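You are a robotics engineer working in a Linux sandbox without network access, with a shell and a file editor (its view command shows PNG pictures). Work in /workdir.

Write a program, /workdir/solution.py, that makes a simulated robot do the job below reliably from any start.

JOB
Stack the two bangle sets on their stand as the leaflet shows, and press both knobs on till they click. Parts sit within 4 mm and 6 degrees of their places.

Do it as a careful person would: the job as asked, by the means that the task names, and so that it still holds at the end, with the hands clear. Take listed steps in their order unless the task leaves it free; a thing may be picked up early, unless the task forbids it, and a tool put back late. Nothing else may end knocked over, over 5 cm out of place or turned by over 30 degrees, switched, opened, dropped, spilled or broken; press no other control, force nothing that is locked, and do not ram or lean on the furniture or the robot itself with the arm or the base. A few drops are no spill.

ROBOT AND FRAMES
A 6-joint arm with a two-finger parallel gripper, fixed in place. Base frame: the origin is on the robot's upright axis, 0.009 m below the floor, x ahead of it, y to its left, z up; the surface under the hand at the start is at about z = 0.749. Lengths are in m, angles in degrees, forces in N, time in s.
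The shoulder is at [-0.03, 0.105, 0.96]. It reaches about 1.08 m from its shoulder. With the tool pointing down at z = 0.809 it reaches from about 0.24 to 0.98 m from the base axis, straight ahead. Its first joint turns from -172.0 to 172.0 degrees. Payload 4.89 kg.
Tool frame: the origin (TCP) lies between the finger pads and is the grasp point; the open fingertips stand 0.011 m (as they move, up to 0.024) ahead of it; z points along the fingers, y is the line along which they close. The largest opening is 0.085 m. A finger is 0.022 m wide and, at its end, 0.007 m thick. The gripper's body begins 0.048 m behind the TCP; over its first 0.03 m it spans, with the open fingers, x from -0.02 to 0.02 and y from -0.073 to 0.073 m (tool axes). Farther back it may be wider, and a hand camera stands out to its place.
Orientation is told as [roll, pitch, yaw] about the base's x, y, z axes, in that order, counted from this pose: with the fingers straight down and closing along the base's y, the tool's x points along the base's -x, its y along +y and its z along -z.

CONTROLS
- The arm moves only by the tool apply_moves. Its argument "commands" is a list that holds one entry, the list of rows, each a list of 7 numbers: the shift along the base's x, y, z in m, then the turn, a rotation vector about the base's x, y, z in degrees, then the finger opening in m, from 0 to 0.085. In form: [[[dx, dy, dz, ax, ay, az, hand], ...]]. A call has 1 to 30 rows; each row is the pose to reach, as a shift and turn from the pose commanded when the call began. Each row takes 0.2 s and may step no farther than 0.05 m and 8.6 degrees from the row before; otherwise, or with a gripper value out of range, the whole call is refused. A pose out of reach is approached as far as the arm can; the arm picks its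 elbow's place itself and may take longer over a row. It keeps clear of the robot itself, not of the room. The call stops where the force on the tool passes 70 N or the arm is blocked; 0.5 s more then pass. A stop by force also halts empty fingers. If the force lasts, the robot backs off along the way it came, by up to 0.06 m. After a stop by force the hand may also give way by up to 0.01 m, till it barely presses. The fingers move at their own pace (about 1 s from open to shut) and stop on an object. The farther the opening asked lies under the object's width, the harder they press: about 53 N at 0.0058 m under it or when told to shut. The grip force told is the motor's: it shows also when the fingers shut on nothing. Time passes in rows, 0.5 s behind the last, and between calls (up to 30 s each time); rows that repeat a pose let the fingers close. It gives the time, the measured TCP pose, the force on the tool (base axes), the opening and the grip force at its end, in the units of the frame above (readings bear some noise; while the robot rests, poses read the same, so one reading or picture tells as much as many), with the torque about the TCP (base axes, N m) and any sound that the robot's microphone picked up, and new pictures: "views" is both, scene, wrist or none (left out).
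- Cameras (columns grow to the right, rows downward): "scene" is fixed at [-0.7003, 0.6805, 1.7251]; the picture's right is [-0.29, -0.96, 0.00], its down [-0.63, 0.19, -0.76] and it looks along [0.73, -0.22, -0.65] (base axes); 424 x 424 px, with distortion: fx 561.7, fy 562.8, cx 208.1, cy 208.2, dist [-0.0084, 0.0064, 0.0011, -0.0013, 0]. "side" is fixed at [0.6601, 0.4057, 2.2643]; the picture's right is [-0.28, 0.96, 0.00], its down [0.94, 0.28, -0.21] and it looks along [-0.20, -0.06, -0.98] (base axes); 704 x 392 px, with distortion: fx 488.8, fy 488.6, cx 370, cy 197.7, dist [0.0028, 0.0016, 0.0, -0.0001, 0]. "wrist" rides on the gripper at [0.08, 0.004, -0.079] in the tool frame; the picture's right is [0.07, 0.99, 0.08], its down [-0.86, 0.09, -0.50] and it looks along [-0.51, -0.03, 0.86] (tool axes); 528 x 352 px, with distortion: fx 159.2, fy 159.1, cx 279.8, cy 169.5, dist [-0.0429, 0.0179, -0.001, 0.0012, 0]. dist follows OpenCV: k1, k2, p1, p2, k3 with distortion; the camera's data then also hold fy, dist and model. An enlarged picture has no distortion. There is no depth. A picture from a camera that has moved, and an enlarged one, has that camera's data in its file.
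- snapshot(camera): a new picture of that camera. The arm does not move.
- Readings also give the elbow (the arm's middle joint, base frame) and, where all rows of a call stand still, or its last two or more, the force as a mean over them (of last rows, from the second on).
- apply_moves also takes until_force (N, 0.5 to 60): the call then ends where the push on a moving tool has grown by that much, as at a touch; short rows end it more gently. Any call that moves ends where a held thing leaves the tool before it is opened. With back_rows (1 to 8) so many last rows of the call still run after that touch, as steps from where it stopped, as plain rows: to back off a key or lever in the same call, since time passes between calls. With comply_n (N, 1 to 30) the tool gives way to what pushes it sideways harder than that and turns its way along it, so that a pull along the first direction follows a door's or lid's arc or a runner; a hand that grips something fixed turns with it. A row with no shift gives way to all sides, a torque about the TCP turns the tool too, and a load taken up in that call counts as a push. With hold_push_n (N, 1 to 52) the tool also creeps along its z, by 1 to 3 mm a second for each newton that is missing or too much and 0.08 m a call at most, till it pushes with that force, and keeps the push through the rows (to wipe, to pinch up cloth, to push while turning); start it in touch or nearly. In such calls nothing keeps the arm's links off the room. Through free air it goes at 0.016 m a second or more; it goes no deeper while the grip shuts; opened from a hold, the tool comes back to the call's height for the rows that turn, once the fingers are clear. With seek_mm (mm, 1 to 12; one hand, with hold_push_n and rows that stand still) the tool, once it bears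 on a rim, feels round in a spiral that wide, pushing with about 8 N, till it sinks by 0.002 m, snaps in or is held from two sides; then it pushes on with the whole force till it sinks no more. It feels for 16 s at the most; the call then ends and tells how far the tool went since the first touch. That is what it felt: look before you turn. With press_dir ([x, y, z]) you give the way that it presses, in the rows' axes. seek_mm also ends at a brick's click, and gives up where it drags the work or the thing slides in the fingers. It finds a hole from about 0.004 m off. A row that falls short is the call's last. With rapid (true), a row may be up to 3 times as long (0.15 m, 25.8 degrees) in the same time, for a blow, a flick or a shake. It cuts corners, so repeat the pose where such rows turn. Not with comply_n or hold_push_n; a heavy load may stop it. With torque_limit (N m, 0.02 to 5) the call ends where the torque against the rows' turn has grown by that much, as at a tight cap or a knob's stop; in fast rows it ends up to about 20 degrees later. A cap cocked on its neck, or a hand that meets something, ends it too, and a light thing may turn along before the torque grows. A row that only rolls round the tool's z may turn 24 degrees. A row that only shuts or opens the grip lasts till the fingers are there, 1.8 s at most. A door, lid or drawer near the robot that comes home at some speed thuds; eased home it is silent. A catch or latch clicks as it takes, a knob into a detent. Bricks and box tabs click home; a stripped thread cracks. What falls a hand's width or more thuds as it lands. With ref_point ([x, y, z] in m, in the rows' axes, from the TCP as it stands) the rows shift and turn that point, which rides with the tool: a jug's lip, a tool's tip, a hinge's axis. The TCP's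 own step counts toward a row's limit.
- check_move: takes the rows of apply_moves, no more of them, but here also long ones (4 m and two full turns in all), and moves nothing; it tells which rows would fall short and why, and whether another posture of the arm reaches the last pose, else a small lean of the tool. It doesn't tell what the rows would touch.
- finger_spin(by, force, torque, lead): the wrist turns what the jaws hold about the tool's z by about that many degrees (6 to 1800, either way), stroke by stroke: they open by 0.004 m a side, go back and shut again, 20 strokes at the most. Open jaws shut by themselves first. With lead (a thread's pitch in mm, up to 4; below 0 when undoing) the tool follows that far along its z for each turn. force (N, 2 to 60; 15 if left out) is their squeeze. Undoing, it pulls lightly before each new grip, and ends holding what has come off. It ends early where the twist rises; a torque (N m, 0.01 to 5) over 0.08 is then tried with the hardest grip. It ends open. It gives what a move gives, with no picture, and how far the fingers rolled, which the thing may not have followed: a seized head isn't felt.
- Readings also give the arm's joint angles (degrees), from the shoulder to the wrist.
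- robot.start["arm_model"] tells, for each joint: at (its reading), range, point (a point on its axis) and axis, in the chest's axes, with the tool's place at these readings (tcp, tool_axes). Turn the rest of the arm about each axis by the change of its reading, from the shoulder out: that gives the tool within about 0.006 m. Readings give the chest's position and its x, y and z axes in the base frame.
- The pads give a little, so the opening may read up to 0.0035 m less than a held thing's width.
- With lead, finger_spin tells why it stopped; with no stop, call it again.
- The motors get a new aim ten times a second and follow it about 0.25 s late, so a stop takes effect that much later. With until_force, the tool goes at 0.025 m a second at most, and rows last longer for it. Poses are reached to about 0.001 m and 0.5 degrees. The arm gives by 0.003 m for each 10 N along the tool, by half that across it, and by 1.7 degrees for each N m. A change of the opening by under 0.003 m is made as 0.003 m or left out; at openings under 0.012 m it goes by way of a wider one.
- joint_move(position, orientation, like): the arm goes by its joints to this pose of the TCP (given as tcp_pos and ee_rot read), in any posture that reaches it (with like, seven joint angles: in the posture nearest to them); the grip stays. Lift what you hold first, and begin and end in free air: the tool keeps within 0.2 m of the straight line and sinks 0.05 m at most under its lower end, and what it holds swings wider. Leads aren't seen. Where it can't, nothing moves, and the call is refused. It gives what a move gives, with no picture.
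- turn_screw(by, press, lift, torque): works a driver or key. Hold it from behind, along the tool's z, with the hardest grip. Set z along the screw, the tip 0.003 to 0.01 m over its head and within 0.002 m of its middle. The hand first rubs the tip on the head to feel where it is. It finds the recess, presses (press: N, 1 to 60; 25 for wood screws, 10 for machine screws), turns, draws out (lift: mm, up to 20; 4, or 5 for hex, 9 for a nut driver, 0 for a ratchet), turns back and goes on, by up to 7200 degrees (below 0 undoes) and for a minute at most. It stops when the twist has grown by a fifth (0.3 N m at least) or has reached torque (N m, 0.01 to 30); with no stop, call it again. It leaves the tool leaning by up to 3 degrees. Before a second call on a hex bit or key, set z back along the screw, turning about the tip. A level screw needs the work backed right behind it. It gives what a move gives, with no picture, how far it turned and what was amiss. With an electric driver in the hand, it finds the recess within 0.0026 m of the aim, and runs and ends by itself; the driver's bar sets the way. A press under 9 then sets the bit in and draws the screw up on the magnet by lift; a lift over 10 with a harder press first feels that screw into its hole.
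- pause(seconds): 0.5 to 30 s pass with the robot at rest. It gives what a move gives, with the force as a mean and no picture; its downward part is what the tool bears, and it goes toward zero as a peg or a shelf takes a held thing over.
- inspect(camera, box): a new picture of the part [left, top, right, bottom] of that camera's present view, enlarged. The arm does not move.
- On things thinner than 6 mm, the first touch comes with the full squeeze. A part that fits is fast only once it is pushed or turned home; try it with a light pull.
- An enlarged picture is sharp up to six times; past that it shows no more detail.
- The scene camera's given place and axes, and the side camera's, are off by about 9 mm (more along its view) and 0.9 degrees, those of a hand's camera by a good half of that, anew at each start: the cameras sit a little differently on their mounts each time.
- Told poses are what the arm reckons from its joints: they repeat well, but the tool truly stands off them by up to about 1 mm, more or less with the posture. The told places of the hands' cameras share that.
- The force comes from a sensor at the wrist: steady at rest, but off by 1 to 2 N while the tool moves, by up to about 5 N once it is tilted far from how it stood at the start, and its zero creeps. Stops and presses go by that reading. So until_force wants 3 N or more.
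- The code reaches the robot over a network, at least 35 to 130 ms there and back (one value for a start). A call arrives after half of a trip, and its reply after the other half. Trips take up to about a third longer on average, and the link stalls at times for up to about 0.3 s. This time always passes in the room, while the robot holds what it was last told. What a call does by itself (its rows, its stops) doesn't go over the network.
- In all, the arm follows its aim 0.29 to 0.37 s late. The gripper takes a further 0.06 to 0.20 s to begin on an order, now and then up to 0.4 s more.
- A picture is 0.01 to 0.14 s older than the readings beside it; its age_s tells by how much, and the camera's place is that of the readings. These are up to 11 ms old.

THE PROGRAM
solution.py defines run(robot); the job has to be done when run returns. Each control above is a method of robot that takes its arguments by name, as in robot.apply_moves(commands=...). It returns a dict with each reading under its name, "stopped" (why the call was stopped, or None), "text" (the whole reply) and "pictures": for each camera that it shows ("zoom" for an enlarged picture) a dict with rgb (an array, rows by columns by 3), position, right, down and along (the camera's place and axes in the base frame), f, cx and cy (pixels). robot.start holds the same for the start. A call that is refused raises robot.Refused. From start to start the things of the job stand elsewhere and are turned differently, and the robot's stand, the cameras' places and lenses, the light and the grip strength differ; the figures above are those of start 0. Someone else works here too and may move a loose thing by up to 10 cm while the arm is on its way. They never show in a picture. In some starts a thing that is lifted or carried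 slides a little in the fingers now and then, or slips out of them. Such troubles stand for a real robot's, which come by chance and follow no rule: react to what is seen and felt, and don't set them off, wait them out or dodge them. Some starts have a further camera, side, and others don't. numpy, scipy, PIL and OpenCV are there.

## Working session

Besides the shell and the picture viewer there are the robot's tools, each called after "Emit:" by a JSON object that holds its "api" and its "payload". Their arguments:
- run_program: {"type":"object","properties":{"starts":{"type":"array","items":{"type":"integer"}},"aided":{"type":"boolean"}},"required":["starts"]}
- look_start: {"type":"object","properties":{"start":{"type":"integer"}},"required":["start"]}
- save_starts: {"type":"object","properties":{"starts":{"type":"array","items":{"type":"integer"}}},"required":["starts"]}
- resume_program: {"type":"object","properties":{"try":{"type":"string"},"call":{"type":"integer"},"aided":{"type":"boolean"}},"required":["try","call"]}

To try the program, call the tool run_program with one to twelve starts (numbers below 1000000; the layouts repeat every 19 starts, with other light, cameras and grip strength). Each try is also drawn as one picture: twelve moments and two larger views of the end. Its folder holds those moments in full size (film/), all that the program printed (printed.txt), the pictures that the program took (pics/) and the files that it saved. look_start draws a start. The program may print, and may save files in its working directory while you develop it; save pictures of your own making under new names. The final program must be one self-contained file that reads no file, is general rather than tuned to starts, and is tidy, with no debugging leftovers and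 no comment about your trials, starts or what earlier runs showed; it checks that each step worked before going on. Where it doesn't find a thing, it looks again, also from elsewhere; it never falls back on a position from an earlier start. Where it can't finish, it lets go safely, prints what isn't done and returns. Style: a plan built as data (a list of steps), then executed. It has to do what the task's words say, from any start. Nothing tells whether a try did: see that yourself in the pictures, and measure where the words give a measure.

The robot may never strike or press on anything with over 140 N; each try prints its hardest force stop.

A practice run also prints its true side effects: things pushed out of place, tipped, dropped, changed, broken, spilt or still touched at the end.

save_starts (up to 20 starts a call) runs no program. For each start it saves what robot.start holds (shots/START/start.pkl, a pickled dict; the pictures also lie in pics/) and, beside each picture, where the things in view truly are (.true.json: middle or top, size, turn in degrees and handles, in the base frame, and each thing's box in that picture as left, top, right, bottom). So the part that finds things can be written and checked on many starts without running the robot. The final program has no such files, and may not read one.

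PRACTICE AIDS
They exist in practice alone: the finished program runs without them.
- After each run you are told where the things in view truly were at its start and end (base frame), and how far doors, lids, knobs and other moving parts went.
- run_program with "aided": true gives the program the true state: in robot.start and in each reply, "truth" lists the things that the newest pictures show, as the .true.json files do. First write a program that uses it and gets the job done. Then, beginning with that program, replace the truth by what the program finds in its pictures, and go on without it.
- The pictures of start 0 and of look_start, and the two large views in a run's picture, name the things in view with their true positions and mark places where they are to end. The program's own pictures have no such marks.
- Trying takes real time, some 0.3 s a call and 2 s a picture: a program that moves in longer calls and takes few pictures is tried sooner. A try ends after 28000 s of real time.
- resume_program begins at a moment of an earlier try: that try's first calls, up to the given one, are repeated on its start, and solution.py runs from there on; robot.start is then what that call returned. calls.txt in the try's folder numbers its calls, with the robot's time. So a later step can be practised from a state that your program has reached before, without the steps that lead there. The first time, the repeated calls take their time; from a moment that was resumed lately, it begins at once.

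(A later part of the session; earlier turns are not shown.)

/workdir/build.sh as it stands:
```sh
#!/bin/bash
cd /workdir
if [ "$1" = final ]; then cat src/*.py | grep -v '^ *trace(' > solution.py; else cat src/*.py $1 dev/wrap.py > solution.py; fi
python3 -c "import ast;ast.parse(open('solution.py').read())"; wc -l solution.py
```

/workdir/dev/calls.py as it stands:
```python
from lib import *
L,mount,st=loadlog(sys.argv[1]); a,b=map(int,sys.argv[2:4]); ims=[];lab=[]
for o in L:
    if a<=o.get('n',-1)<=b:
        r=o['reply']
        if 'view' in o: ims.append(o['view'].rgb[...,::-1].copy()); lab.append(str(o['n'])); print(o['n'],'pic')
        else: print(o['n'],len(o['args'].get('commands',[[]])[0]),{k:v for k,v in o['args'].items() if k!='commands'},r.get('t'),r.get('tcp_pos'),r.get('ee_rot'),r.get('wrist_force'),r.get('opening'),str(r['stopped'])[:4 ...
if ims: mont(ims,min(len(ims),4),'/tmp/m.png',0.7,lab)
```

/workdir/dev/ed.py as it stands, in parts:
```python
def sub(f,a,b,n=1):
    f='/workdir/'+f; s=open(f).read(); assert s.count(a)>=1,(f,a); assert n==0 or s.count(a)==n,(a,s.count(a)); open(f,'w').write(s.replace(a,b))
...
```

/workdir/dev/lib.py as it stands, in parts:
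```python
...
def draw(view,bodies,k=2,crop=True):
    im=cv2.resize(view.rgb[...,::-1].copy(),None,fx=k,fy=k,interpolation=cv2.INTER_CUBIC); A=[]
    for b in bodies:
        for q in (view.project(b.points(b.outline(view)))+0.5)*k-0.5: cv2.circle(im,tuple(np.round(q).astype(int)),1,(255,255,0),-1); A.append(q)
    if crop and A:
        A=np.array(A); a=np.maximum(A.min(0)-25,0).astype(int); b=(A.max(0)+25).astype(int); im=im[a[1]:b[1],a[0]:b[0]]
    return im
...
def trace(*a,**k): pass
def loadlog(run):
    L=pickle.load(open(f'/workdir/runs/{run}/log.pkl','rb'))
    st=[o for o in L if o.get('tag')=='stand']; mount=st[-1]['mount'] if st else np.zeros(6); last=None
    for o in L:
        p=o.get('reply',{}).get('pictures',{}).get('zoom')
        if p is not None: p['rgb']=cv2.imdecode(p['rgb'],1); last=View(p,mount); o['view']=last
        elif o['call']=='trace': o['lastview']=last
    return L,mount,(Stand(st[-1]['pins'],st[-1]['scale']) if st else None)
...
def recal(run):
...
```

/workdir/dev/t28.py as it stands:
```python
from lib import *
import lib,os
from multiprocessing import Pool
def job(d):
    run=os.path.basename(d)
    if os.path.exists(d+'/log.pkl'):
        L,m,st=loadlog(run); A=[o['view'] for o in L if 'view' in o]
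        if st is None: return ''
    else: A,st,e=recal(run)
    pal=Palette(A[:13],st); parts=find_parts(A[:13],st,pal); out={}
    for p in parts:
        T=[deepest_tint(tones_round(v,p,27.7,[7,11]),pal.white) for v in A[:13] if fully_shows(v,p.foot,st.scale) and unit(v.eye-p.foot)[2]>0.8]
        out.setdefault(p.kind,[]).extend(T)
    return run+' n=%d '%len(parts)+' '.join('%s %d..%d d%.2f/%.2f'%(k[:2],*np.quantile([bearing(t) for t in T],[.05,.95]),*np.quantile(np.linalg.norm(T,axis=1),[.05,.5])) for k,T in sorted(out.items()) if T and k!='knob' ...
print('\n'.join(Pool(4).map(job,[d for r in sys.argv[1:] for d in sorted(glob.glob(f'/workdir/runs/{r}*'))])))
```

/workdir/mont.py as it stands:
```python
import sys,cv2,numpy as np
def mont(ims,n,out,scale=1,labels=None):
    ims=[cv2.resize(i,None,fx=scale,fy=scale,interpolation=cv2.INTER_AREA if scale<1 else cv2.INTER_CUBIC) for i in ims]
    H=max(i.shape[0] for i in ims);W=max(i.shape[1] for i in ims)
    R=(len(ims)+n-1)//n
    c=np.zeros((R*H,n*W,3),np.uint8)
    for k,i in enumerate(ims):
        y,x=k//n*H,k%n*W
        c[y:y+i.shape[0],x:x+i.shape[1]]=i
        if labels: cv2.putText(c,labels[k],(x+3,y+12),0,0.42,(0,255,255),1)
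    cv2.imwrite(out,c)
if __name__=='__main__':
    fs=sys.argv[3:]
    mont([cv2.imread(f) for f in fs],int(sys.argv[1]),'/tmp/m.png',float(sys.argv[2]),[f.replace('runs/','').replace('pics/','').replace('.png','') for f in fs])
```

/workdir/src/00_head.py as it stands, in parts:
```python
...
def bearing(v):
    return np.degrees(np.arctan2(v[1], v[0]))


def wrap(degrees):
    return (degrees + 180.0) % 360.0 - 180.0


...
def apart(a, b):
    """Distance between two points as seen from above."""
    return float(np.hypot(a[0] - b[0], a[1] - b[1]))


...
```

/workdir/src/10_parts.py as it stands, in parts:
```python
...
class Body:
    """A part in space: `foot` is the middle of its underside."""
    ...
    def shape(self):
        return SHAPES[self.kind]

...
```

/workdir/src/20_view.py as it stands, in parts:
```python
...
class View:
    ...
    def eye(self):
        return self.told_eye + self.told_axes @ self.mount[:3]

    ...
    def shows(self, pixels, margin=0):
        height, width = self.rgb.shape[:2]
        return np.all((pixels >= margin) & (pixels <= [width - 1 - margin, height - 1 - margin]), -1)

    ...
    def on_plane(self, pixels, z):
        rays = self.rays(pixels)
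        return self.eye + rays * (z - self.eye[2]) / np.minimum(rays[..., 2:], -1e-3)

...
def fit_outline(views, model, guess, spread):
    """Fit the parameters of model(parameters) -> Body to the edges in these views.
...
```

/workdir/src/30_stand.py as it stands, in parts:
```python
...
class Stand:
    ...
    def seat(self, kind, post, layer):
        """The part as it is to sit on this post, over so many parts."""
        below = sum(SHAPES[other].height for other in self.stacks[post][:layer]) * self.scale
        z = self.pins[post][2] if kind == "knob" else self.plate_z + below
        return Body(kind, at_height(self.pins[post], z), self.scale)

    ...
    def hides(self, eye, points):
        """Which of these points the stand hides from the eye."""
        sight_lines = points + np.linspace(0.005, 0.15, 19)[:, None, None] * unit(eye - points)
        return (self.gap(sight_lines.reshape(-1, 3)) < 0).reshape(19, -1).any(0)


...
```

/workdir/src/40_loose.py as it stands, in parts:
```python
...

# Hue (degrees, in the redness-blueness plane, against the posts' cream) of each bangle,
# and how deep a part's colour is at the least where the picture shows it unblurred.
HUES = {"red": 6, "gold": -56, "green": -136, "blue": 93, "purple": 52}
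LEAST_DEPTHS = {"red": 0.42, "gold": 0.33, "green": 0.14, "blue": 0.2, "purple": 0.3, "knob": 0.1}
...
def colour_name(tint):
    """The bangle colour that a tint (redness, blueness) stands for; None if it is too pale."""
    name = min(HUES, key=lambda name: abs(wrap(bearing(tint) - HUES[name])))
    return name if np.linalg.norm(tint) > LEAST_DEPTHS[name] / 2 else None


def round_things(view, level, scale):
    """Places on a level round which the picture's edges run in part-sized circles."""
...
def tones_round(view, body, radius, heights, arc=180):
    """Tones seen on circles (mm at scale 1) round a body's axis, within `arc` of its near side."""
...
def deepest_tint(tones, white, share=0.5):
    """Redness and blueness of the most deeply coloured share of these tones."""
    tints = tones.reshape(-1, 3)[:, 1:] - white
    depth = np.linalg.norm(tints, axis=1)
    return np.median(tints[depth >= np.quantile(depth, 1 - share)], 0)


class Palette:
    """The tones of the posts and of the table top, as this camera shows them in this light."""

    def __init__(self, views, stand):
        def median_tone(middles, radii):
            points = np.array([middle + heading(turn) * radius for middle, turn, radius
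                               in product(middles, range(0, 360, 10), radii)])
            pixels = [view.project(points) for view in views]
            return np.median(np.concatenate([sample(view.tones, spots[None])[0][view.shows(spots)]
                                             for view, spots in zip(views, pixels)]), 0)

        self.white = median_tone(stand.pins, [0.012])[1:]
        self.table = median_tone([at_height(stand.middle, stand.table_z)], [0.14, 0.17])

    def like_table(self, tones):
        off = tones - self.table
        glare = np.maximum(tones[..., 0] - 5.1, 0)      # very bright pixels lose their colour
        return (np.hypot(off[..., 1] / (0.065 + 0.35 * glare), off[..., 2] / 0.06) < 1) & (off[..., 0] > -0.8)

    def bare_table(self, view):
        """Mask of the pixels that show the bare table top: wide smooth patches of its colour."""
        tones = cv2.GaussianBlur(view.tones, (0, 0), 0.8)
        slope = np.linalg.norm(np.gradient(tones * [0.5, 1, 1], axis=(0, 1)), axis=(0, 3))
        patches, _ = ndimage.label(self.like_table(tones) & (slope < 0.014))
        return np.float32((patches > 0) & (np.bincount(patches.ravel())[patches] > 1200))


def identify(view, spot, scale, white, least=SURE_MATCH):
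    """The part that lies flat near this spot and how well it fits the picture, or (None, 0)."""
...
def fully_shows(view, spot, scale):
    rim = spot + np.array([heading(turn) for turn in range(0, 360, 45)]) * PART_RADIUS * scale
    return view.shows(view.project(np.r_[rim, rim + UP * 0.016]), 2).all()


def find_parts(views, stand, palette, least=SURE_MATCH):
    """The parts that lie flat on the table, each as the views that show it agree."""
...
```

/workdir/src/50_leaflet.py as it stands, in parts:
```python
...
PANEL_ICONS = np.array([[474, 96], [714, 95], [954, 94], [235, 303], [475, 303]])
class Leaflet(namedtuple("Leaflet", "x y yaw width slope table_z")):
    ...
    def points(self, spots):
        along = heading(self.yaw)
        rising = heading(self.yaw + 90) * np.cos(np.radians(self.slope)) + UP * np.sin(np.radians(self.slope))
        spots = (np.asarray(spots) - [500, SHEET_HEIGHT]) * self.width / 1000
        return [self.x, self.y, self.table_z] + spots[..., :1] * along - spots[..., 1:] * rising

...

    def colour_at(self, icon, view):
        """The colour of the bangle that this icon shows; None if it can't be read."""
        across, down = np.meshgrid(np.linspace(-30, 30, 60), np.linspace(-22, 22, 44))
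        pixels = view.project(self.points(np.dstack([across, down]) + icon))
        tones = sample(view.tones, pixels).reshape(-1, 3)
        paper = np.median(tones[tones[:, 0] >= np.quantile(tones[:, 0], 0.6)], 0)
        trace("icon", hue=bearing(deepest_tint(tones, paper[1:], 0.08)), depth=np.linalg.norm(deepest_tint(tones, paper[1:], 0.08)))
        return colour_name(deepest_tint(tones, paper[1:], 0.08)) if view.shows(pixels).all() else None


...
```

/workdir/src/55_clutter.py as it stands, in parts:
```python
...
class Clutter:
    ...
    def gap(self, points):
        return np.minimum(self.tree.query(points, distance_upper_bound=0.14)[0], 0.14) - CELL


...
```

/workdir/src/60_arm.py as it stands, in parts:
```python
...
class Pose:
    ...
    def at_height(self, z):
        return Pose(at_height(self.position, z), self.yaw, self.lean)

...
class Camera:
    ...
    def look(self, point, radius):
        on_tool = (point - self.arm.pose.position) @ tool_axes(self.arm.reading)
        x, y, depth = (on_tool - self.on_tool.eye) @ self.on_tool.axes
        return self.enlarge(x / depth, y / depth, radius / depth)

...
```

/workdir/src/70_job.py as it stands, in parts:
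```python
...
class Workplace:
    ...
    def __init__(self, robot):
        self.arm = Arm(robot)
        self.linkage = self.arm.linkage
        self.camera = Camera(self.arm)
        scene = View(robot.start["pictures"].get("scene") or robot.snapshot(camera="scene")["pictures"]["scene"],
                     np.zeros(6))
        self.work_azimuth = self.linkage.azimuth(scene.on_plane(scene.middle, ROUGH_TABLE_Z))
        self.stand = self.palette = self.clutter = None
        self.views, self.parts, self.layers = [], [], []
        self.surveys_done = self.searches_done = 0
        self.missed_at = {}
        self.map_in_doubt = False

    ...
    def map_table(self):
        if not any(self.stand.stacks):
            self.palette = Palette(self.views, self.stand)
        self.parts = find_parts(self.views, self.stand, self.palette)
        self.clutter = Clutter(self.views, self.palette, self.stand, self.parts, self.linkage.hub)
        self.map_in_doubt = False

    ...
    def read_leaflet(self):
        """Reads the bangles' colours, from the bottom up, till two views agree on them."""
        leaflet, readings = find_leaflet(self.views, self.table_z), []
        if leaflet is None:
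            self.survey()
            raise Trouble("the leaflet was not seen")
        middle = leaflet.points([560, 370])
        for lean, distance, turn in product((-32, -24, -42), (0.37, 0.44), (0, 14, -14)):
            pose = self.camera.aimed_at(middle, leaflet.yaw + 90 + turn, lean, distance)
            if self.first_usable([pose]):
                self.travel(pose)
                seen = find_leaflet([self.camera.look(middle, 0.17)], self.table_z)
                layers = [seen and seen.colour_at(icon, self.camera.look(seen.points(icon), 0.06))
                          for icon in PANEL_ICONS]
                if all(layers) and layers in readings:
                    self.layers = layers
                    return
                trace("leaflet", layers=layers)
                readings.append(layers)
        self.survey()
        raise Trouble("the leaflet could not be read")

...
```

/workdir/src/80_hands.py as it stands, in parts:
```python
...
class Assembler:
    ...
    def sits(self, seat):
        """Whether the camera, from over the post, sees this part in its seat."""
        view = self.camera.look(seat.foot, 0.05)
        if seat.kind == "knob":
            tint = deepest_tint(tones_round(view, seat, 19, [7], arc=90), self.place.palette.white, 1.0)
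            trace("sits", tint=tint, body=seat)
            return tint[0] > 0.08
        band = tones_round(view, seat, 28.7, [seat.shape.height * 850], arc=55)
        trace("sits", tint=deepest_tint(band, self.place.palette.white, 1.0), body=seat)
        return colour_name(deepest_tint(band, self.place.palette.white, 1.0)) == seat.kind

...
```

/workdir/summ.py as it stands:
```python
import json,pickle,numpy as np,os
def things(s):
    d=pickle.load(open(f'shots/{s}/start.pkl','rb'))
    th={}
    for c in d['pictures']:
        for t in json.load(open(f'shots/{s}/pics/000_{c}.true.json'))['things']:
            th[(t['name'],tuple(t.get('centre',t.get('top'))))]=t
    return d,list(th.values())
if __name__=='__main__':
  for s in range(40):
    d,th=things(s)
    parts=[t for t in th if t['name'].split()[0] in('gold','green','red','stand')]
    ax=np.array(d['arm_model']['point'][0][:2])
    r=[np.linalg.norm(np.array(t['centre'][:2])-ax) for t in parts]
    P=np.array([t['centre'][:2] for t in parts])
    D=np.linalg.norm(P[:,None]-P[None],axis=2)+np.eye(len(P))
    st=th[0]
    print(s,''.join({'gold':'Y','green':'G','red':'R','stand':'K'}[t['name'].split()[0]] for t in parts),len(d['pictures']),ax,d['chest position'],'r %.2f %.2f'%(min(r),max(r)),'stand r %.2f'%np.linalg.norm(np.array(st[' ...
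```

```bash
cd /workdir/dev && cat lib.py | head -120; cat > t32.py <<'E'
from lib import *
run=sys.argv[1]
L,m,st=loadlog(run); A=[o['view'] for o in L if 'view' in o]
pal=Palette(A[:13],st); parts=find_parts(A[:13],st,pal)
for p in parts: print(p.kind,p.foot.round(3))
for i,v in enumerate(A):
    c=v.on_plane(np.array(v.rgb.shape[1::-1])/2,st.table_z)
    if i<20 or v.eye[2]>st.table_z+0.29 or st.gap(c[None])[0]<0.025 or st.hides(v.eye,c[None])[0]: continue
    s=[s for s in round_things(v,st.table_z,st.scale) if apart(s,c)<0.015]
    p,mm=identify(v,s[0],st.scale,pal.white) if s else (None,0)
    if p:
        t=deepest_tint(tones_round(v,p,27.7,[7,11]),pal.white); print(i,p.kind,p.foot.round(3),round(bearing(t)),np.linalg.norm(t).round(2),round(mm,2))
E
python3 t32.py 022_start50; grep -h TROUBLE ../runs/022_start5[0-3]/trace.txt
```

```text
import glob,sys,pickle,json,time
sys.path.insert(0,'/workdir')
for _f in sorted(glob.glob('/workdir/src/*.py')): exec(compile(open(_f).read(),_f,'exec'))
from mont import mont
from summ import things
np.set_printoptions(precision=4,suppress=True,linewidth=170)
def loadpics(run,mount):
    V=[]
    for f in sorted(glob.glob(f'/workdir/runs/{run}/pics/*_zoom.png')):
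        j=json.load(open(f[:-3]+'json')); j['rgb']=cv2.imread(f)[...,::-1].copy(); V.append(View(j,mount))
    return V
def draw(view,bodies,k=2,crop=True):
    im=cv2.resize(view.rgb[...,::-1].copy(),None,fx=k,fy=k,interpolation=cv2.INTER_CUBIC); A=[]
    for b in bodies:
        for q in (view.project(b.points(b.outline(view)))+0.5)*k-0.5: cv2.circle(im,tuple(np.round(q).astype(int)),1,(255,255,0),-1); A.append(q)
    if crop and A:
        A=np.array(A); a=np.maximum(A.min(0)-25,0).astype(int); b=(A.max(0)+25).astype(int); im=im[a[1]:b[1],a[0]:b[0]]
    return im
def calib(D,st,verbose=False):
    mount=np.zeros(6); sc=st['size'][0]/0.22; a=heading(st['yaw'])
    known=at_height(st['centre'],0.85)+np.outer([-1,1],a)*0.055; S=[]
    P=known; s=1
    for _ in range(2):
      S=[]
      for o in D:
        if o['tag']!='cal': continue
        v=View(o['pic'],mount); p=find_pin_pair(v,P[0,2]-0.005*s,s,0.25)
        if p is None: print('no pair'); continue
        S.append((v,v.project(like_order(p,known)+UP*0.005*s)))
      P,err=solve_mount(S,mount,known); s=apart(*P)/0.11
    if verbose: print(len(S),mount[:3]*1e3,'err',err.max().round(5),'dxy',(P.mean(0)[:2]-st['centre'][:2])*1e3,'scale %.4f'%(s/sc),'dz %.1f'%((P[0,2]-0.105*s-st['foot_top_z'][0])*1e3))
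    return mount,P,s,P[0,2]-0.105*s

JET=cv2.applyColorMap(np.arange(256,dtype=np.uint8)[None],cv2.COLORMAP_JET)[0].tolist()
def plotmap(C,z0,TT):
    im=np.zeros((600,560,3),np.uint8); px=lambda p:(int((p[0]+0.6)*280),int((1.25-p[1])*280))
    for q in C.free_spots: cv2.circle(im,px(q),1,(60,60,60),-1)
    for q in C.tree.data: cv2.circle(im,px(q),2,JET[int(np.clip((q[2]-z0)/0.3*255,0,255))],-1)
    for t in TT:
        b=cv2.boxPoints(((t['centre'][0]*1e3,t['centre'][1]*1e3),(t['size'][0]*1e3,t['size'][1]*1e3),t['yaw']))/1e3
        cv2.polylines(im,[np.array([px(q) for q in b])],True,(255,255,255))
        if t['size'][2]>0.04: cv2.putText(im,'%.2f'%t['size'][2],px(t['centre']),0,0.45,(255,0,255))
    cv2.circle(im,px([.06,0]),8,(0,255,0)); return im

def trace(*a,**k): pass
def loadlog(run):
    L=pickle.load(open(f'/workdir/runs/{run}/log.pkl','rb'))
    st=[o for o in L if o.get('tag')=='stand']; mount=st[-1]['mount'] if st else np.zeros(6); last=None
    for o in L:
        p=o.get('reply',{}).get('pictures',{}).get('zoom')
        if p is not None: p['rgb']=cv2.imdecode(p['rgb'],1); last=View(p,mount); o['view']=last
        elif o['call']=='trace': o['lastview']=last
    return L,mount,(Stand(st[-1]['pins'],st[-1]['scale']) if st else None)
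def find_pin_pair(v,z,s,k): return post_pair(find_pins(v,z,s),s,k)
def replay(run,n=13):
    L,mount,st=loadlog(run)
    class R: start=L[0]['reply']; Refused=KeyError
    W=Workplace(R); W.camera.mount[:]=mount; W.views=[o['view'] for o in L if 'view' in o][:n]
    if st is None:
        pairs=[p for p in (find_pin_pair(v,0.845,1,0.2) for v in W.views) if p is not None]; print([p.mean(0)[:2] for p in pairs])
        st=Stand(max(pairs,key=lambda p:sum(apart(p.mean(0),q.mean(0))<0.03 for q in pairs)),1.0)
    W.stand=st; W.map_table()
    TT=list({(t['name'],tuple(np.round(t['centre'],2))):t for o in L[:30] for t in o.get('reply',{}).get('truth') or [] if 'centre' in t}.values())
    return L,W,TT
def recal(run):
    mount=np.zeros(6); A=loadpics(run,mount); V=A[13:22]
    pairs=[p for p in (find_pin_pair(v,0.845,1,0.25) for v in V) if p is not None]; middles=pairs[0]+UP*0.005; scale=1
    for _ in range(2):
        pairs = [find_pin_pair(v, middles[0, 2] - 0.005 * scale, scale, 0.25) for v in V]
        S=[(view, view.project(like_order(pair, middles) + UP * 0.005 * scale)) for view, pair in zip(V, pairs) if pair is not None]
        middles,e=solve_mount(S,mount,middles); scale=apart(*middles)/0.11
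    return A,Stand(middles-UP*0.005*scale,scale),e
green [0.422 0.508 0.745]
blue [0.674 0.182 0.745]
green [0.673 0.111 0.745]
gold [ 0.658 -0.002  0.745]
gold [0.624 0.311 0.745]
knob [0.257 0.581 0.745]
green [0.491 0.21  0.745]
red [0.179 0.472 0.745]
red [0.523 0.09  0.745]
green [ 0.727 -0.058  0.745]
gold [ 0.588 -0.074  0.745]
purple [0.529 0.599 0.745]
knob [0.786 0.122 0.745]
gold [0.471 0.655 0.745]
knob [ 0.661 -0.473  0.745]
34 gold [0.624 0.311 0.745] -69 0.59 0.96
35 gold [0.624 0.311 0.745] -61 0.61 1.0
38 gold [0.471 0.655 0.745] -67 0.61 0.92
39 gold [0.471 0.655 0.745] -63 0.6 0.98
42 green [0.492 0.21  0.745] -150 0.89 0.9
43 green [0.492 0.21  0.745] -149 0.73 0.97
46 green [0.422 0.507 0.745] -149 0.77 0.94
47 green [0.423 0.507 0.745] -146 0.57 0.97
50 red [0.523 0.09  0.745] 20 1.16 0.99
51 red [0.523 0.09  0.745] 19 1.02 1.0
54 red [0.18  0.472 0.745] 19 1.14 0.99
55 red [0.18  0.472 0.745] 18 0.97 0.99
58 green [0.673 0.112 0.745] -151 0.87 0.95
59 green [0.673 0.111 0.745] -150 0.78 0.98
62 green [ 0.726 -0.058  0.745] -150 0.87 0.93
63 green [ 0.727 -0.058  0.745] -149 0.78 0.97
66 gold [ 0.658 -0.002  0.745] -59 0.63 0.92
67 gold [ 0.658 -0.002  0.745] -23 0.77 0.95
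70 gold [ 0.588 -0.074  0.745] -69 0.59 0.95
71 gold [ 0.588 -0.074  0.745] -55 0.63 1.0
74 knob [0.257 0.581 0.745] -9 0.22 0.87
75 knob [0.257 0.581 0.745] -7 0.2 0.95
78 knob [0.786 0.122 0.745] -3 0.21 0.91
79 knob [0.786 0.122 0.745] -3 0.2 0.89
[104] TROUBLE step=put a green bangle on post 1 as layer 2 why=the part was not gripped
[159] TROUBLE step=put a red bangle on post 2 as layer 3 why=the part was not gripped
```

```bash
cd /workdir/dev && cat > t33.py <<'E'
from lib import *
L,m,st=loadlog('022_start50'); A=[o['view'] for o in L if 'view' in o]
ims=[A[i].rgb[...,::-1].copy() for i in (66,67)]
p=np.array([0.661,-0.473,0.745])
for v in A[:13]:
    if fully_shows(v,p,1): ims.append(draw(v,[Body('knob',p,st.scale)],3))
cv2.imwrite('/tmp/m.png',np.hstack([cv2.resize(i,(400,400)) for i in ims[:4]]))
E
python3 t33.py; grep -n -B3 -A6 "not gripped" ../runs/022_start5[12]/trace.txt; sed -n 96,112p ../runs/022_start51/calls.txt | cut -c1-220
```

```text
../runs/022_start51/trace.txt-24-[91] down short=0.0005
../runs/022_start51/trace.txt-25-[94] sits tint=[ 0.221  -0.5625]
../runs/022_start51/trace.txt-26-[94] choose cost=0.3523 lean=0
../runs/022_start51/trace.txt:27:[104] TROUBLE step=put a green bangle on post 1 as layer 2 why=the part was not gripped
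../runs/022_start51/trace.txt-28-[111] fallen kind=green score=0.838104 most=0.9666 foot=[0.8432 0.291  0.002 ] tilt=2.3479
../runs/022_start51/trace.txt-29-[111] choose cost=1.342 lean=0
../runs/022_start51/trace.txt-30-[120] choose cost=3.0203 lean=0.1
../runs/022_start51/trace.txt-31-[122] pin d=[[0.0002 0.0005 0.    ]]
../runs/022_start51/trace.txt-32-[122] hold hold=[-0.0002  0.      0.0231 -0.1   ] dx=0.0002 y=-0.0001 size=1.0076 matched=0.9901
../runs/022_start51/trace.txt-33-[127] down short=-0.0004
--
../runs/022_start52/trace.txt-42-[148] down short=-0.0002
../runs/022_start52/trace.txt-43-[151] sits tint=[0.8547 0.2031]
../runs/022_start52/trace.txt-44-[151] choose cost=0.0249 lean=0
../runs/022_start52/trace.txt:45:[159] TROUBLE step=put a red bangle on post 2 as layer 3 why=the part was not gripped
../runs/022_start52/trace.txt-46-[166] fallen kind=red score=0.991255 most=0.8746 foot=[0.7216 0.1468 0.0012] tilt=0.996
../runs/022_start52/trace.txt-47-[166] choose cost=0.2205 lean=0
../runs/022_start52/trace.txt-48-[175] choose cost=0.0204 lean=-0.0
../runs/022_start52/trace.txt-49-[177] pin d=[[ 0.0003 -0.0003  0.    ]]
../runs/022_start52/trace.txt-50-[177] hold hold=[-0.0006  0.      0.0216  0.    ] dx=0.0008 y=-0.0002 size=1.0075 matched=0.9596
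../runs/022_start52/trace.txt-51-[182] down short=0.0004
96 142.1 s inspect
97 143.8 s apply_moves
98 143.9 s inspect
99 145.2 s apply_moves
100 146.5 s apply_moves
101 147.8 s apply_moves
102 150.6 s apply_moves
103 152.9 s apply_moves
104 155.0 s apply_moves
105 156.8 s apply_moves
106 162.7 s apply_moves
107 162.8 s inspect
108 166.5 s apply_moves
109 166.6 s inspect
110 170.5 s apply_moves
111 170.6 s inspect
112 176.8 s apply_moves
```

View /tmp/m.png

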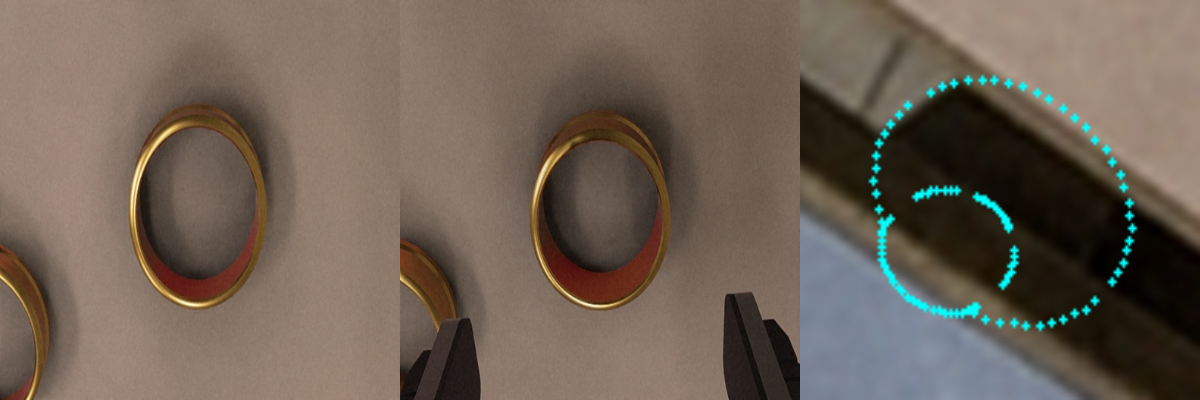

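```bash
cd /workdir/dev && cat > t34.py <<'E'
from lib import *
import lib,os
from multiprocessing import Pool
OPT=[([7,11],180,.5),([7,11],110,.5),([11,14],180,.5),([11,14],120,.5),([12,15],180,.5),([10,13],120,.5),([9,12,15],110,.5)]
def job(d):
    run=os.path.basename(d)
    if os.path.exists(d+'/log.pkl'):
        L,m,st=loadlog(run); A=[o['view'] for o in L if 'view' in o]
        if st is None: return []
    else: A,st,e=recal(run)
    ic=[float(l.split('hue=')[1].split()[0]) for l in open(d+'/trace.txt') if ' icon ' in l][-5:]
    H=dict(zip(['gold','green','red'],ic)); HUES.update(H)
    pal=Palette(A[:13],st); parts=find_parts(A[:13],st,pal); out=[]
    for i,v in enumerate(A):
        if 13<=i<22: continue
        c=v.on_plane(np.array(v.rgb.shape[1::-1])/2,st.table_z)
        for p in parts:
            if p.kind not in H or not fully_shows(v,p.foot,st.scale): continue
            if i>=13 and (apart(c,p.foot)>0.006 or v.eye[2]>st.table_z+0.29): continue
            xy,mm=fit_outline([v],lambda q:Body('red',at_height(q,st.table_z),st.scale),p.foot[:2],[.006,.006])
            if mm<0.5: continue
            b=Body('red',at_height(xy,st.table_z),st.scale)
            T=[deepest_tint(tones_round(v,b,27.7,h,a),pal.white,s) for h,a,s in OPT]
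            out.append((p.kind,i>=13,[wrap(bearing(t)-H[p.kind]) for t in T],[np.linalg.norm(t) for t in T]))
    return out
R=sum(Pool(4).map(job,[d for r in sys.argv[1:] for d in sorted(glob.glob(f'/workdir/runs/{r}*'))]),[])
for k in ('gold','red','green'):
  for near in (0,1):
    X=np.array([r[2] for r in R if r[:2]==(k,near)]); D=np.array([r[3] for r in R if r[:2]==(k,near)]); print(k,near,len(X))
    for j,o in enumerate(OPT): print('   ',o,np.quantile(X[:,j],[0,.02,.5,.98,1]).round(),np.quantile(D[:,j],[0,.02,.5]).round(2))
E
python3 t34.py 020 021 022; cd ..; python3 dev/calls.py 022_start51 94 107
```

```text
94 pic
95 10 {} 142.0 [0.8359, 0.3713, 0.9151] [0.3, 0.1, 76.5] [-0.5, 0.2, 0.3] 0.0853 None 
96 pic
97 5 {} 143.8 [0.8349, 0.3712, 0.8078] [-0.2, 0.0, 76.5] [0.3, 0.5, 0.0] 0.0752 None 
98 pic
99 3 {} 145.2 [0.8362, 0.371, 0.798] [0.2, 0.0, 77.0] [-0.3, -0.1, 0.3] 0.0752 None 
100 3 {} 146.5 [0.8347, 0.3704, 0.798] [-0.3, 0.0, 76.5] [0.3, 0.5, 0.4] 0.0752 None 
101 3 {} 147.8 [0.8361, 0.3711, 0.798] [0.2, 0.0, 76.5] [0.1, -0.4, 0.2] 0.0752 None 
102 11 {'until_force': 5} 150.6 [0.8356, 0.3704, 0.7573] [0.2, 0.0, 76.5] [0.7, 0.0, 0.3] 0.0752 None 
103 2 {} 152.9 [0.8353, 0.3707, 0.7592] [0.0, 0.0, 76.5] [-0.4, -0.2, 3.6] 0.0 None 
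104 2 {} 155.0 [0.8351, 0.3703, 0.7578] [-0.1, 0.0, 76.5] [0.6, -0.2, -0.1] 0.0748 None 
105 6 {} 156.8 [0.8351, 0.3704, 0.9144] [0.1, -0.1, 76.5] [0.1, 0.1, -0.2] 0.0748 None 
106 26 {} 162.7 [0.8365, 0.3446, 1.0214] [0.0, 3.7, -79.2] [-0.4, 0.2, 0.2] 0.0853 None 
107 picmultiprocessing.pool.RemoteTraceback: 
"""
Traceback (most recent call last):
  File "/workdir/dev/t34.py", line 11, in job
    ic=[float(l.split('hue=')[1].split()[0]) for l in open(d+'/trace.txt') if ' icon ' in l][-5:]
                                                      ~~~~^^^^^^^^^^^^^^^^
FileNotFoundError: [Errno 2] No such file or directory: '/workdir/runs/020_start40/trace.txt'
"""

The above exception was the direct cause of the following exception:

Traceback (most recent call last):
  File "/workdir/dev/t34.py", line 26, in <module>
    R=sum(Pool(4).map(job,[d for r in sys.argv[1:] for d in sorted(glob.glob(f'/workdir/runs/{r}*'))]),[])
          ~~~~~~~~~~~^^^^^^^^^^^^^^^^^^^^^^^^^^^^^^^^^^^^^^^^^^^^^^^^^^^^^^^^^^^^^^^^^^^^^^^^^^^^^^^^^
FileNotFoundError: [Errno 2] No such file or directory: '/workdir/runs/020_start40/trace.txt'
```

View /tmp/m.png

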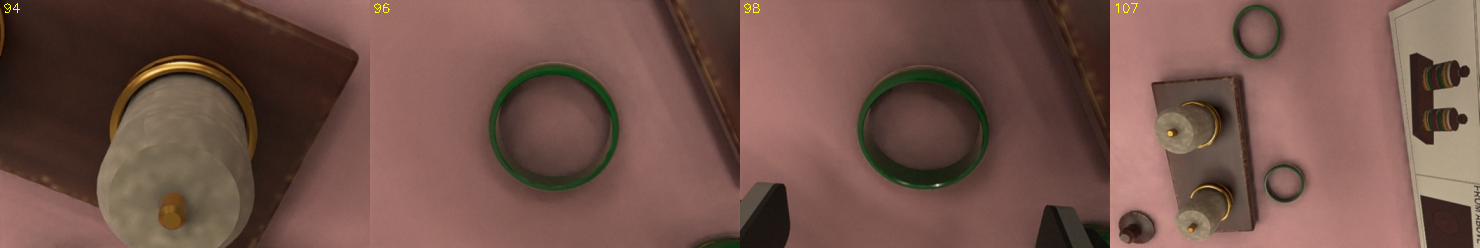

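```bash
cd /workdir/dev && ls ../runs/02[01]*/trace.txt; sed -i "s#open(d+'/trace.txt')#open(d+('/trace.txt' if os.path.exists(d+'/trace.txt') else '/printed.txt'))#; s#^    H=dict#    if not ic: return []\n    H=dict#" t34.py; python3 t34.py 019 020 021 022; cd ..; python3 dev/calls.py 022_start52 152 162 | cut -c1-130
```

```text
../runs/021_start44/trace.txt
../runs/021_start45/trace.txt
../runs/021_start46/trace.txt
../runs/021_start47/trace.txt
../runs/021_start48/trace.txt
../runs/021_start49/trace.txt
gold 0 235
    ([7, 11], 180, 0.5) [-5. -3.  4. 17. 19.] [0.29 0.34 0.55]
    ([7, 11], 110, 0.5) [-17.  -5.   2.  16.  18.] [0.31 0.31 0.49]
    ([11, 14], 180, 0.5) [-6. -4.  3. 20. 25.] [0.29 0.31 0.45]
    ([11, 14], 120, 0.5) [-14.  -6.   2.  22.  29.] [0.29 0.31 0.42]
    ([12, 15], 180, 0.5) [-6. -4.  4. 24. 36.] [0.29 0.31 0.42]
    ([10, 13], 120, 0.5) [-14.  -5.   2.  20.  24.] [0.3  0.31 0.45]
    ([9, 12, 15], 110, 0.5) [-16.  -6.   2.  21.  25.] [0.3  0.31 0.43]
gold 1 104
    ([7, 11], 180, 0.5) [-13. -11.  -6.  10.  33.] [0.57 0.59 0.75]
    ([7, 11], 110, 0.5) [-13. -13.  -9.   3.   4.] [0.56 0.59 0.76]
    ([11, 14], 180, 0.5) [-13. -13.  -9.  -1.   1.] [0.6  0.61 0.77]
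    ([11, 14], 120, 0.5) [-14. -13.  -9.  -4.  -3.] [0.56 0.57 0.78]
    ([12, 15], 180, 0.5) [-13. -12.  -9.  -2.  -2.] [0.58 0.59 0.78]
    ([10, 13], 120, 0.5) [-14. -13.  -9.  -3.  -3.] [0.6  0.61 0.77]
    ([9, 12, 15], 110, 0.5) [-14. -13.  -9.  -3.  -2.] [0.59 0.6  0.77]
red 0 107
    ([7, 11], 180, 0.5) [-6. -5.  2.  8.  9.] [0.48 0.56 0.76]
    ([7, 11], 110, 0.5) [-8. -6.  2.  8.  8.] [0.51 0.59 0.78]
    ([11, 14], 180, 0.5) [-6. -4.  3. 10. 10.] [0.47 0.51 0.67]
    ([11, 14], 120, 0.5) [-6. -4.  3.  9. 10.] [0.5  0.54 0.72]
    ([12, 15], 180, 0.5) [-6. -4.  4. 10. 11.] [0.45 0.5  0.64]
    ([10, 13], 120, 0.5) [-6. -5.  3.  8.  9.] [0.5  0.56 0.74]
    ([9, 12, 15], 110, 0.5) [-5. -5.  3.  8.  9.] [0.5  0.56 0.74]
red 1 58
    ([7, 11], 180, 0.5) [-10.  -9.   4.   7.   7.] [0.84 0.87 1.15]
    ([7, 11], 110, 0.5) [-9. -9.  4.  7.  7.] [0.88 0.92 1.18]
    ([11, 14], 180, 0.5) [-10.  -9.   4.   7.   7.] [0.89 0.9  1.2 ]
    ([11, 14], 120, 0.5) [-10. -10.   4.   7.   7.] [0.93 0.94 1.23]
    ([12, 15], 180, 0.5) [-10.  -9.   4.   7.   7.] [0.86 0.9  1.19]
    ([10, 13], 120, 0.5) [-10.  -9.   4.   7.   7.] [0.91 0.94 1.22]
    ([9, 12, 15], 110, 0.5) [-10. -10.   4.   7.   8.] [0.95 0.95 1.23]
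green 0 231
    ([7, 11], 180, 0.5) [-109.   -6.    4.   19.   22.] [0.08 0.15 0.4 ]
    ([7, 11], 110, 0.5) [-115.   -7.    3.   16.   21.] [0.09 0.17 0.43]
    ([11, 14], 180, 0.5) [-114.   -8.    3.   23.  147.] [0.04 0.09 0.32]
    ([11, 14], 120, 0.5) [-115.   -8.    2.   15.   22.] [0.08 0.13 0.37]
    ([12, 15], 180, 0.5) [-142.  -10.    4.   27.  159.] [0.04 0.07 0.3 ]
    ([10, 13], 120, 0.5) [-115.   -8.    2.   15.   21.] [0.08 0.14 0.39]
    ([9, 12, 15], 110, 0.5) [-115.   -8.    2.   15.   24.] [0.09 0.15 0.39]
green 1 100
    ([7, 11], 180, 0.5) [-14. -13.  -6.  -2.  -1.] [0.57 0.59 0.92]
    ([7, 11], 110, 0.5) [-13. -12.  -7.  -2.  -1.] [0.58 0.61 0.95]
    ([11, 14], 180, 0.5) [-14. -13.  -7.  -3.  -2.] [0.6  0.61 1.03]
    ([11, 14], 120, 0.5) [-13. -12.  -8.  -3.  -1.] [0.61 0.63 1.05]
    ([12, 15], 180, 0.5) [-13. -13.  -7.  -4.  -3.] [0.58 0.59 1.03]
    ([10, 13], 120, 0.5) [-13. -12.  -8.  -4.  -2.] [0.6  0.62 1.04]
    ([9, 12, 15], 110, 0.5) [-13. -13.  -8.  -3.  -3.] [0.61 0.63 1.04]
152 17 {} 254.0 [0.6598, 0.0842, 0.9285] [0.3, 0.2, -115.1] [-0.4, 0.0, -1.3] 0.0848 None 
153 pic
154 5 {} 256.0 [0.6585, 0.0832, 0.8193] [-0.1, 0.0, -114.8] [0.1, 0.3, -0.5] 0.0808 None 
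155 pic
156 3 {} 257.6 [0.6586, 0.0832, 0.8092] [-0.1, 0.0, -114.8] [-0.1, 0.0, -1.3] 0.0808 None 
157 10 {'until_force': 5} 260.4 [0.6585, 0.0832, 0.769] [-0.1, 0.0, -114.8] [0.2, -0.4, -0.6] 0.0808 None 
158 2 {} 262.6 [0.6592, 0.0832, 0.7717] [0.0, 0.0, -114.8] [-1.2, -0.3, 5.5] 0.0 None 
159 2 {} 265.5 [0.6589, 0.0833, 0.7719] [-0.1, 0.0, -114.8] [-0.8, -0.1, -1.0] 0.0816 None 
160 6 {} 267.5 [0.6588, 0.0833, 0.9252] [-0.1, 0.0, -114.8] [0.1, -0.2, -1.6] 0.0816 None 
161 9 {} 270.1 [0.6595, 0.109, 1.0204] [0.1, -8.2, -96.9] [0.3, -0.6, -0.8] 0.0851 None 
162 pic
```

```bash
cd /workdir/dev && cat ed.py && grep -n "white\|HUES\|colour_name" ../src/*.py | cut -c1-170
```

```text
def sub(f,a,b,n=1):
    f='/workdir/'+f; s=open(f).read(); assert s.count(a)>=1,(f,a); assert n==0 or s.count(a)==n,(a,s.count(a)); open(f,'w').write(s.replace(a,b))
A,J,H,P='src/60_arm.py','src/70_job.py','src/80_hands.py','src/90_plan.py'
../src/40_loose.py:5:HUES = {"red": 6, "gold": -56, "green": -136, "blue": 93, "purple": 52}
../src/40_loose.py:11:def colour_name(tint):
../src/40_loose.py:13:    name = min(HUES, key=lambda name: abs(wrap(bearing(tint) - HUES[name])))
../src/40_loose.py:43:def deepest_tint(tones, white, share=0.5):
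../src/40_loose.py:45:    tints = tones.reshape(-1, 3)[:, 1:] - white
../src/40_loose.py:61:        self.white = median_tone(stand.pins, [0.012])[1:]
../src/40_loose.py:77:def identify(view, spot, scale, white, least=SURE_MATCH):
../src/40_loose.py:89:    if inside[0] < around - 0.55 and inside[1] - white[0] > 0.1:
../src/40_loose.py:93:    kind = colour_name(deepest_tint(tones_round(view, ring, 27.7, [7, 11]), white))
../src/40_loose.py:113:                part, matched = identify(view, spot, stand.scale, palette.white, least)
../src/40_loose.py:131:    tints = view.tones[..., 1:] - palette.white
../src/40_loose.py:133:    alike = (np.abs(wrap(hue - HUES.get(kind, 0))) < 32) & (depth > LEAST_DEPTHS[kind])
../src/50_leaflet.py:33:        return colour_name(deepest_tint(tones, paper[1:], 0.08)) if view.shows(pixels).all() else None
../src/70_job.py:201:            knobs = [identify(view, spot, stand.scale, self.palette.white)[0]
../src/80_hands.py:199:            tint = deepest_tint(tones_round(view, seat, 19, [7], arc=90), self.place.palette.white, 1.0)
../src/80_hands.py:203:        trace("sits", tint=deepest_tint(band, self.place.palette.white, 1.0), body=seat)
../src/80_hands.py:204:        return colour_name(deepest_tint(band, self.place.palette.white, 1.0)) == seat.kind
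```

```bash
cd /workdir/dev && cat > e40.py <<'E'
from ed import *
L='src/40_loose.py'; F='src/50_leaflet.py'
sub(L,'''# Hue (degrees, in the redness-blueness plane, against the posts' cream) of each bangle,
# and how deep a part's colour is at the least where the picture shows it unblurred.
HUES = {"red": 6, "gold": -56, "green": -136, "blue": 93, "purple": 52}''','''# Usual hue (degrees, in the redness-blueness plane, against the posts' cream) of each bangle,
# and how deep a part's colour is at the least where the picture shows it unblurred.
USUAL_HUES = {"red": -4, "gold": -70, "green": -146, "blue": 93, "purple": 54}''')
sub(L,'''def colour_name(tint):
    """The bangle colour that a tint (redness, blueness) stands for; None if it is too pale."""
    name = min(HUES, key=lambda name: abs(wrap(bearing(tint) - HUES[name])))
    return name if np.linalg.norm(tint) > LEAST_DEPTHS[name] / 2 else None


''','')
sub(L,'''    """The tones of the posts and of the table top, as this camera shows them in this light."""

    def __init__(self, views, stand):''','''    """The tones of the posts, the table top and the bangles, as this camera shows them in this light."""

    def __init__(self, views, stand, hues):''')
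sub(L,'''[0.14, 0.17])

''','''[0.14, 0.17])
        self.hues = hues

    def name(self, tint):
        """The bangle colour that a tint (redness, blueness) stands for; None if it is too pale."""
        name = min(self.hues, key=lambda name: abs(wrap(bearing(tint) - self.hues[name])))
        return name if np.linalg.norm(tint) > LEAST_DEPTHS[name] / 2 else None

''')
sub(L,'def identify(view, spot, scale, white,','def identify(view, spot, scale, palette,')
sub(L,'inside[1] - white[0]','inside[1] - palette.white[0]')
sub(L,'colour_name(deepest_tint(tones_round(view, ring, 27.7, [7, 11]), white))','palette.name(deepest_tint(tones_round(view, ring, 27.7, [8, 12], arc=110), palette.white))')
sub(L,'stand.scale, palette.white, least)','stand.scale, palette, least)')
sub(L,'''    alike = (np.abs(wrap(hue - HUES.get(kind, 0))) < 32)''','''    own_hue = palette.hues["red"] - 10 if kind == "knob" else palette.hues[kind]
    alike = (np.abs(wrap(hue - own_hue)) < 32)''')
sub(F,'''    def colour_at(self, icon, view):
        """The colour of the bangle that this icon shows; None if it can't be read."""''','''    def tint_at(self, icon, view):
        """The tint of the bangle that this icon shows; zero if the view misses a part of it."""''')
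sub(F,'return colour_name(deepest_tint(tones, paper[1:], 0.08)) if view.shows(pixels).all() else None','return deepest_tint(tones, paper[1:], 0.08) * view.shows(pixels).all()')
sub(J,'stand.scale, self.palette.white)[0]','stand.scale, self.palette)[0]')
sub(J,'Palette(self.views, self.stand)','Palette(self.views, self.stand, self.hues)')
sub(J,'''        self.missed_at = {}
''','''        self.hues, self.missed_at = dict(USUAL_HUES), {}
''')
sub(J,'''"""Reads the bangles' colours, from the bottom up, till two views agree on them."""''','''"""Reads the bangles' colours, from the bottom up, till two views agree, and learns their hues."""''')
sub(J,'''                layers = [seen and seen.colour_at(icon, self.camera.look(seen.points(icon), 0.06))
                          for icon in PANEL_ICONS]
                if all(layers) and layers in readings:
                    self.layers = layers
                    return
''','''                if not seen:
                    continue
                tints = [seen.tint_at(icon, self.camera.look(seen.points(icon), 0.06)) for icon in PANEL_ICONS]
                layers = [self.palette.name(tint) for tint in tints]
                if all(layers) and layers in readings:
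                    self.layers = layers
                    self.hues.update(zip(layers, map(bearing, tints)))
                    self.map_table()
                    return
''')
sub(H,'''        view = self.camera.look(seat.foot, 0.05)
''','''        view, palette = self.camera.look(seat.foot, 0.05), self.place.palette
''')
sub(H,'self.place.palette.white','palette.white',0)
sub(H,'return colour_name(','return palette.name(')
E
python3 e40.py; sed -i 's/Palette(A\[:13\],st)/Palette(A[:13],st,dict(USUAL_HUES))/' t28.py t29.py t32.py; cd .. && ./build.sh && python3 -c "import solution"
```

```text
1622 solution.py
```

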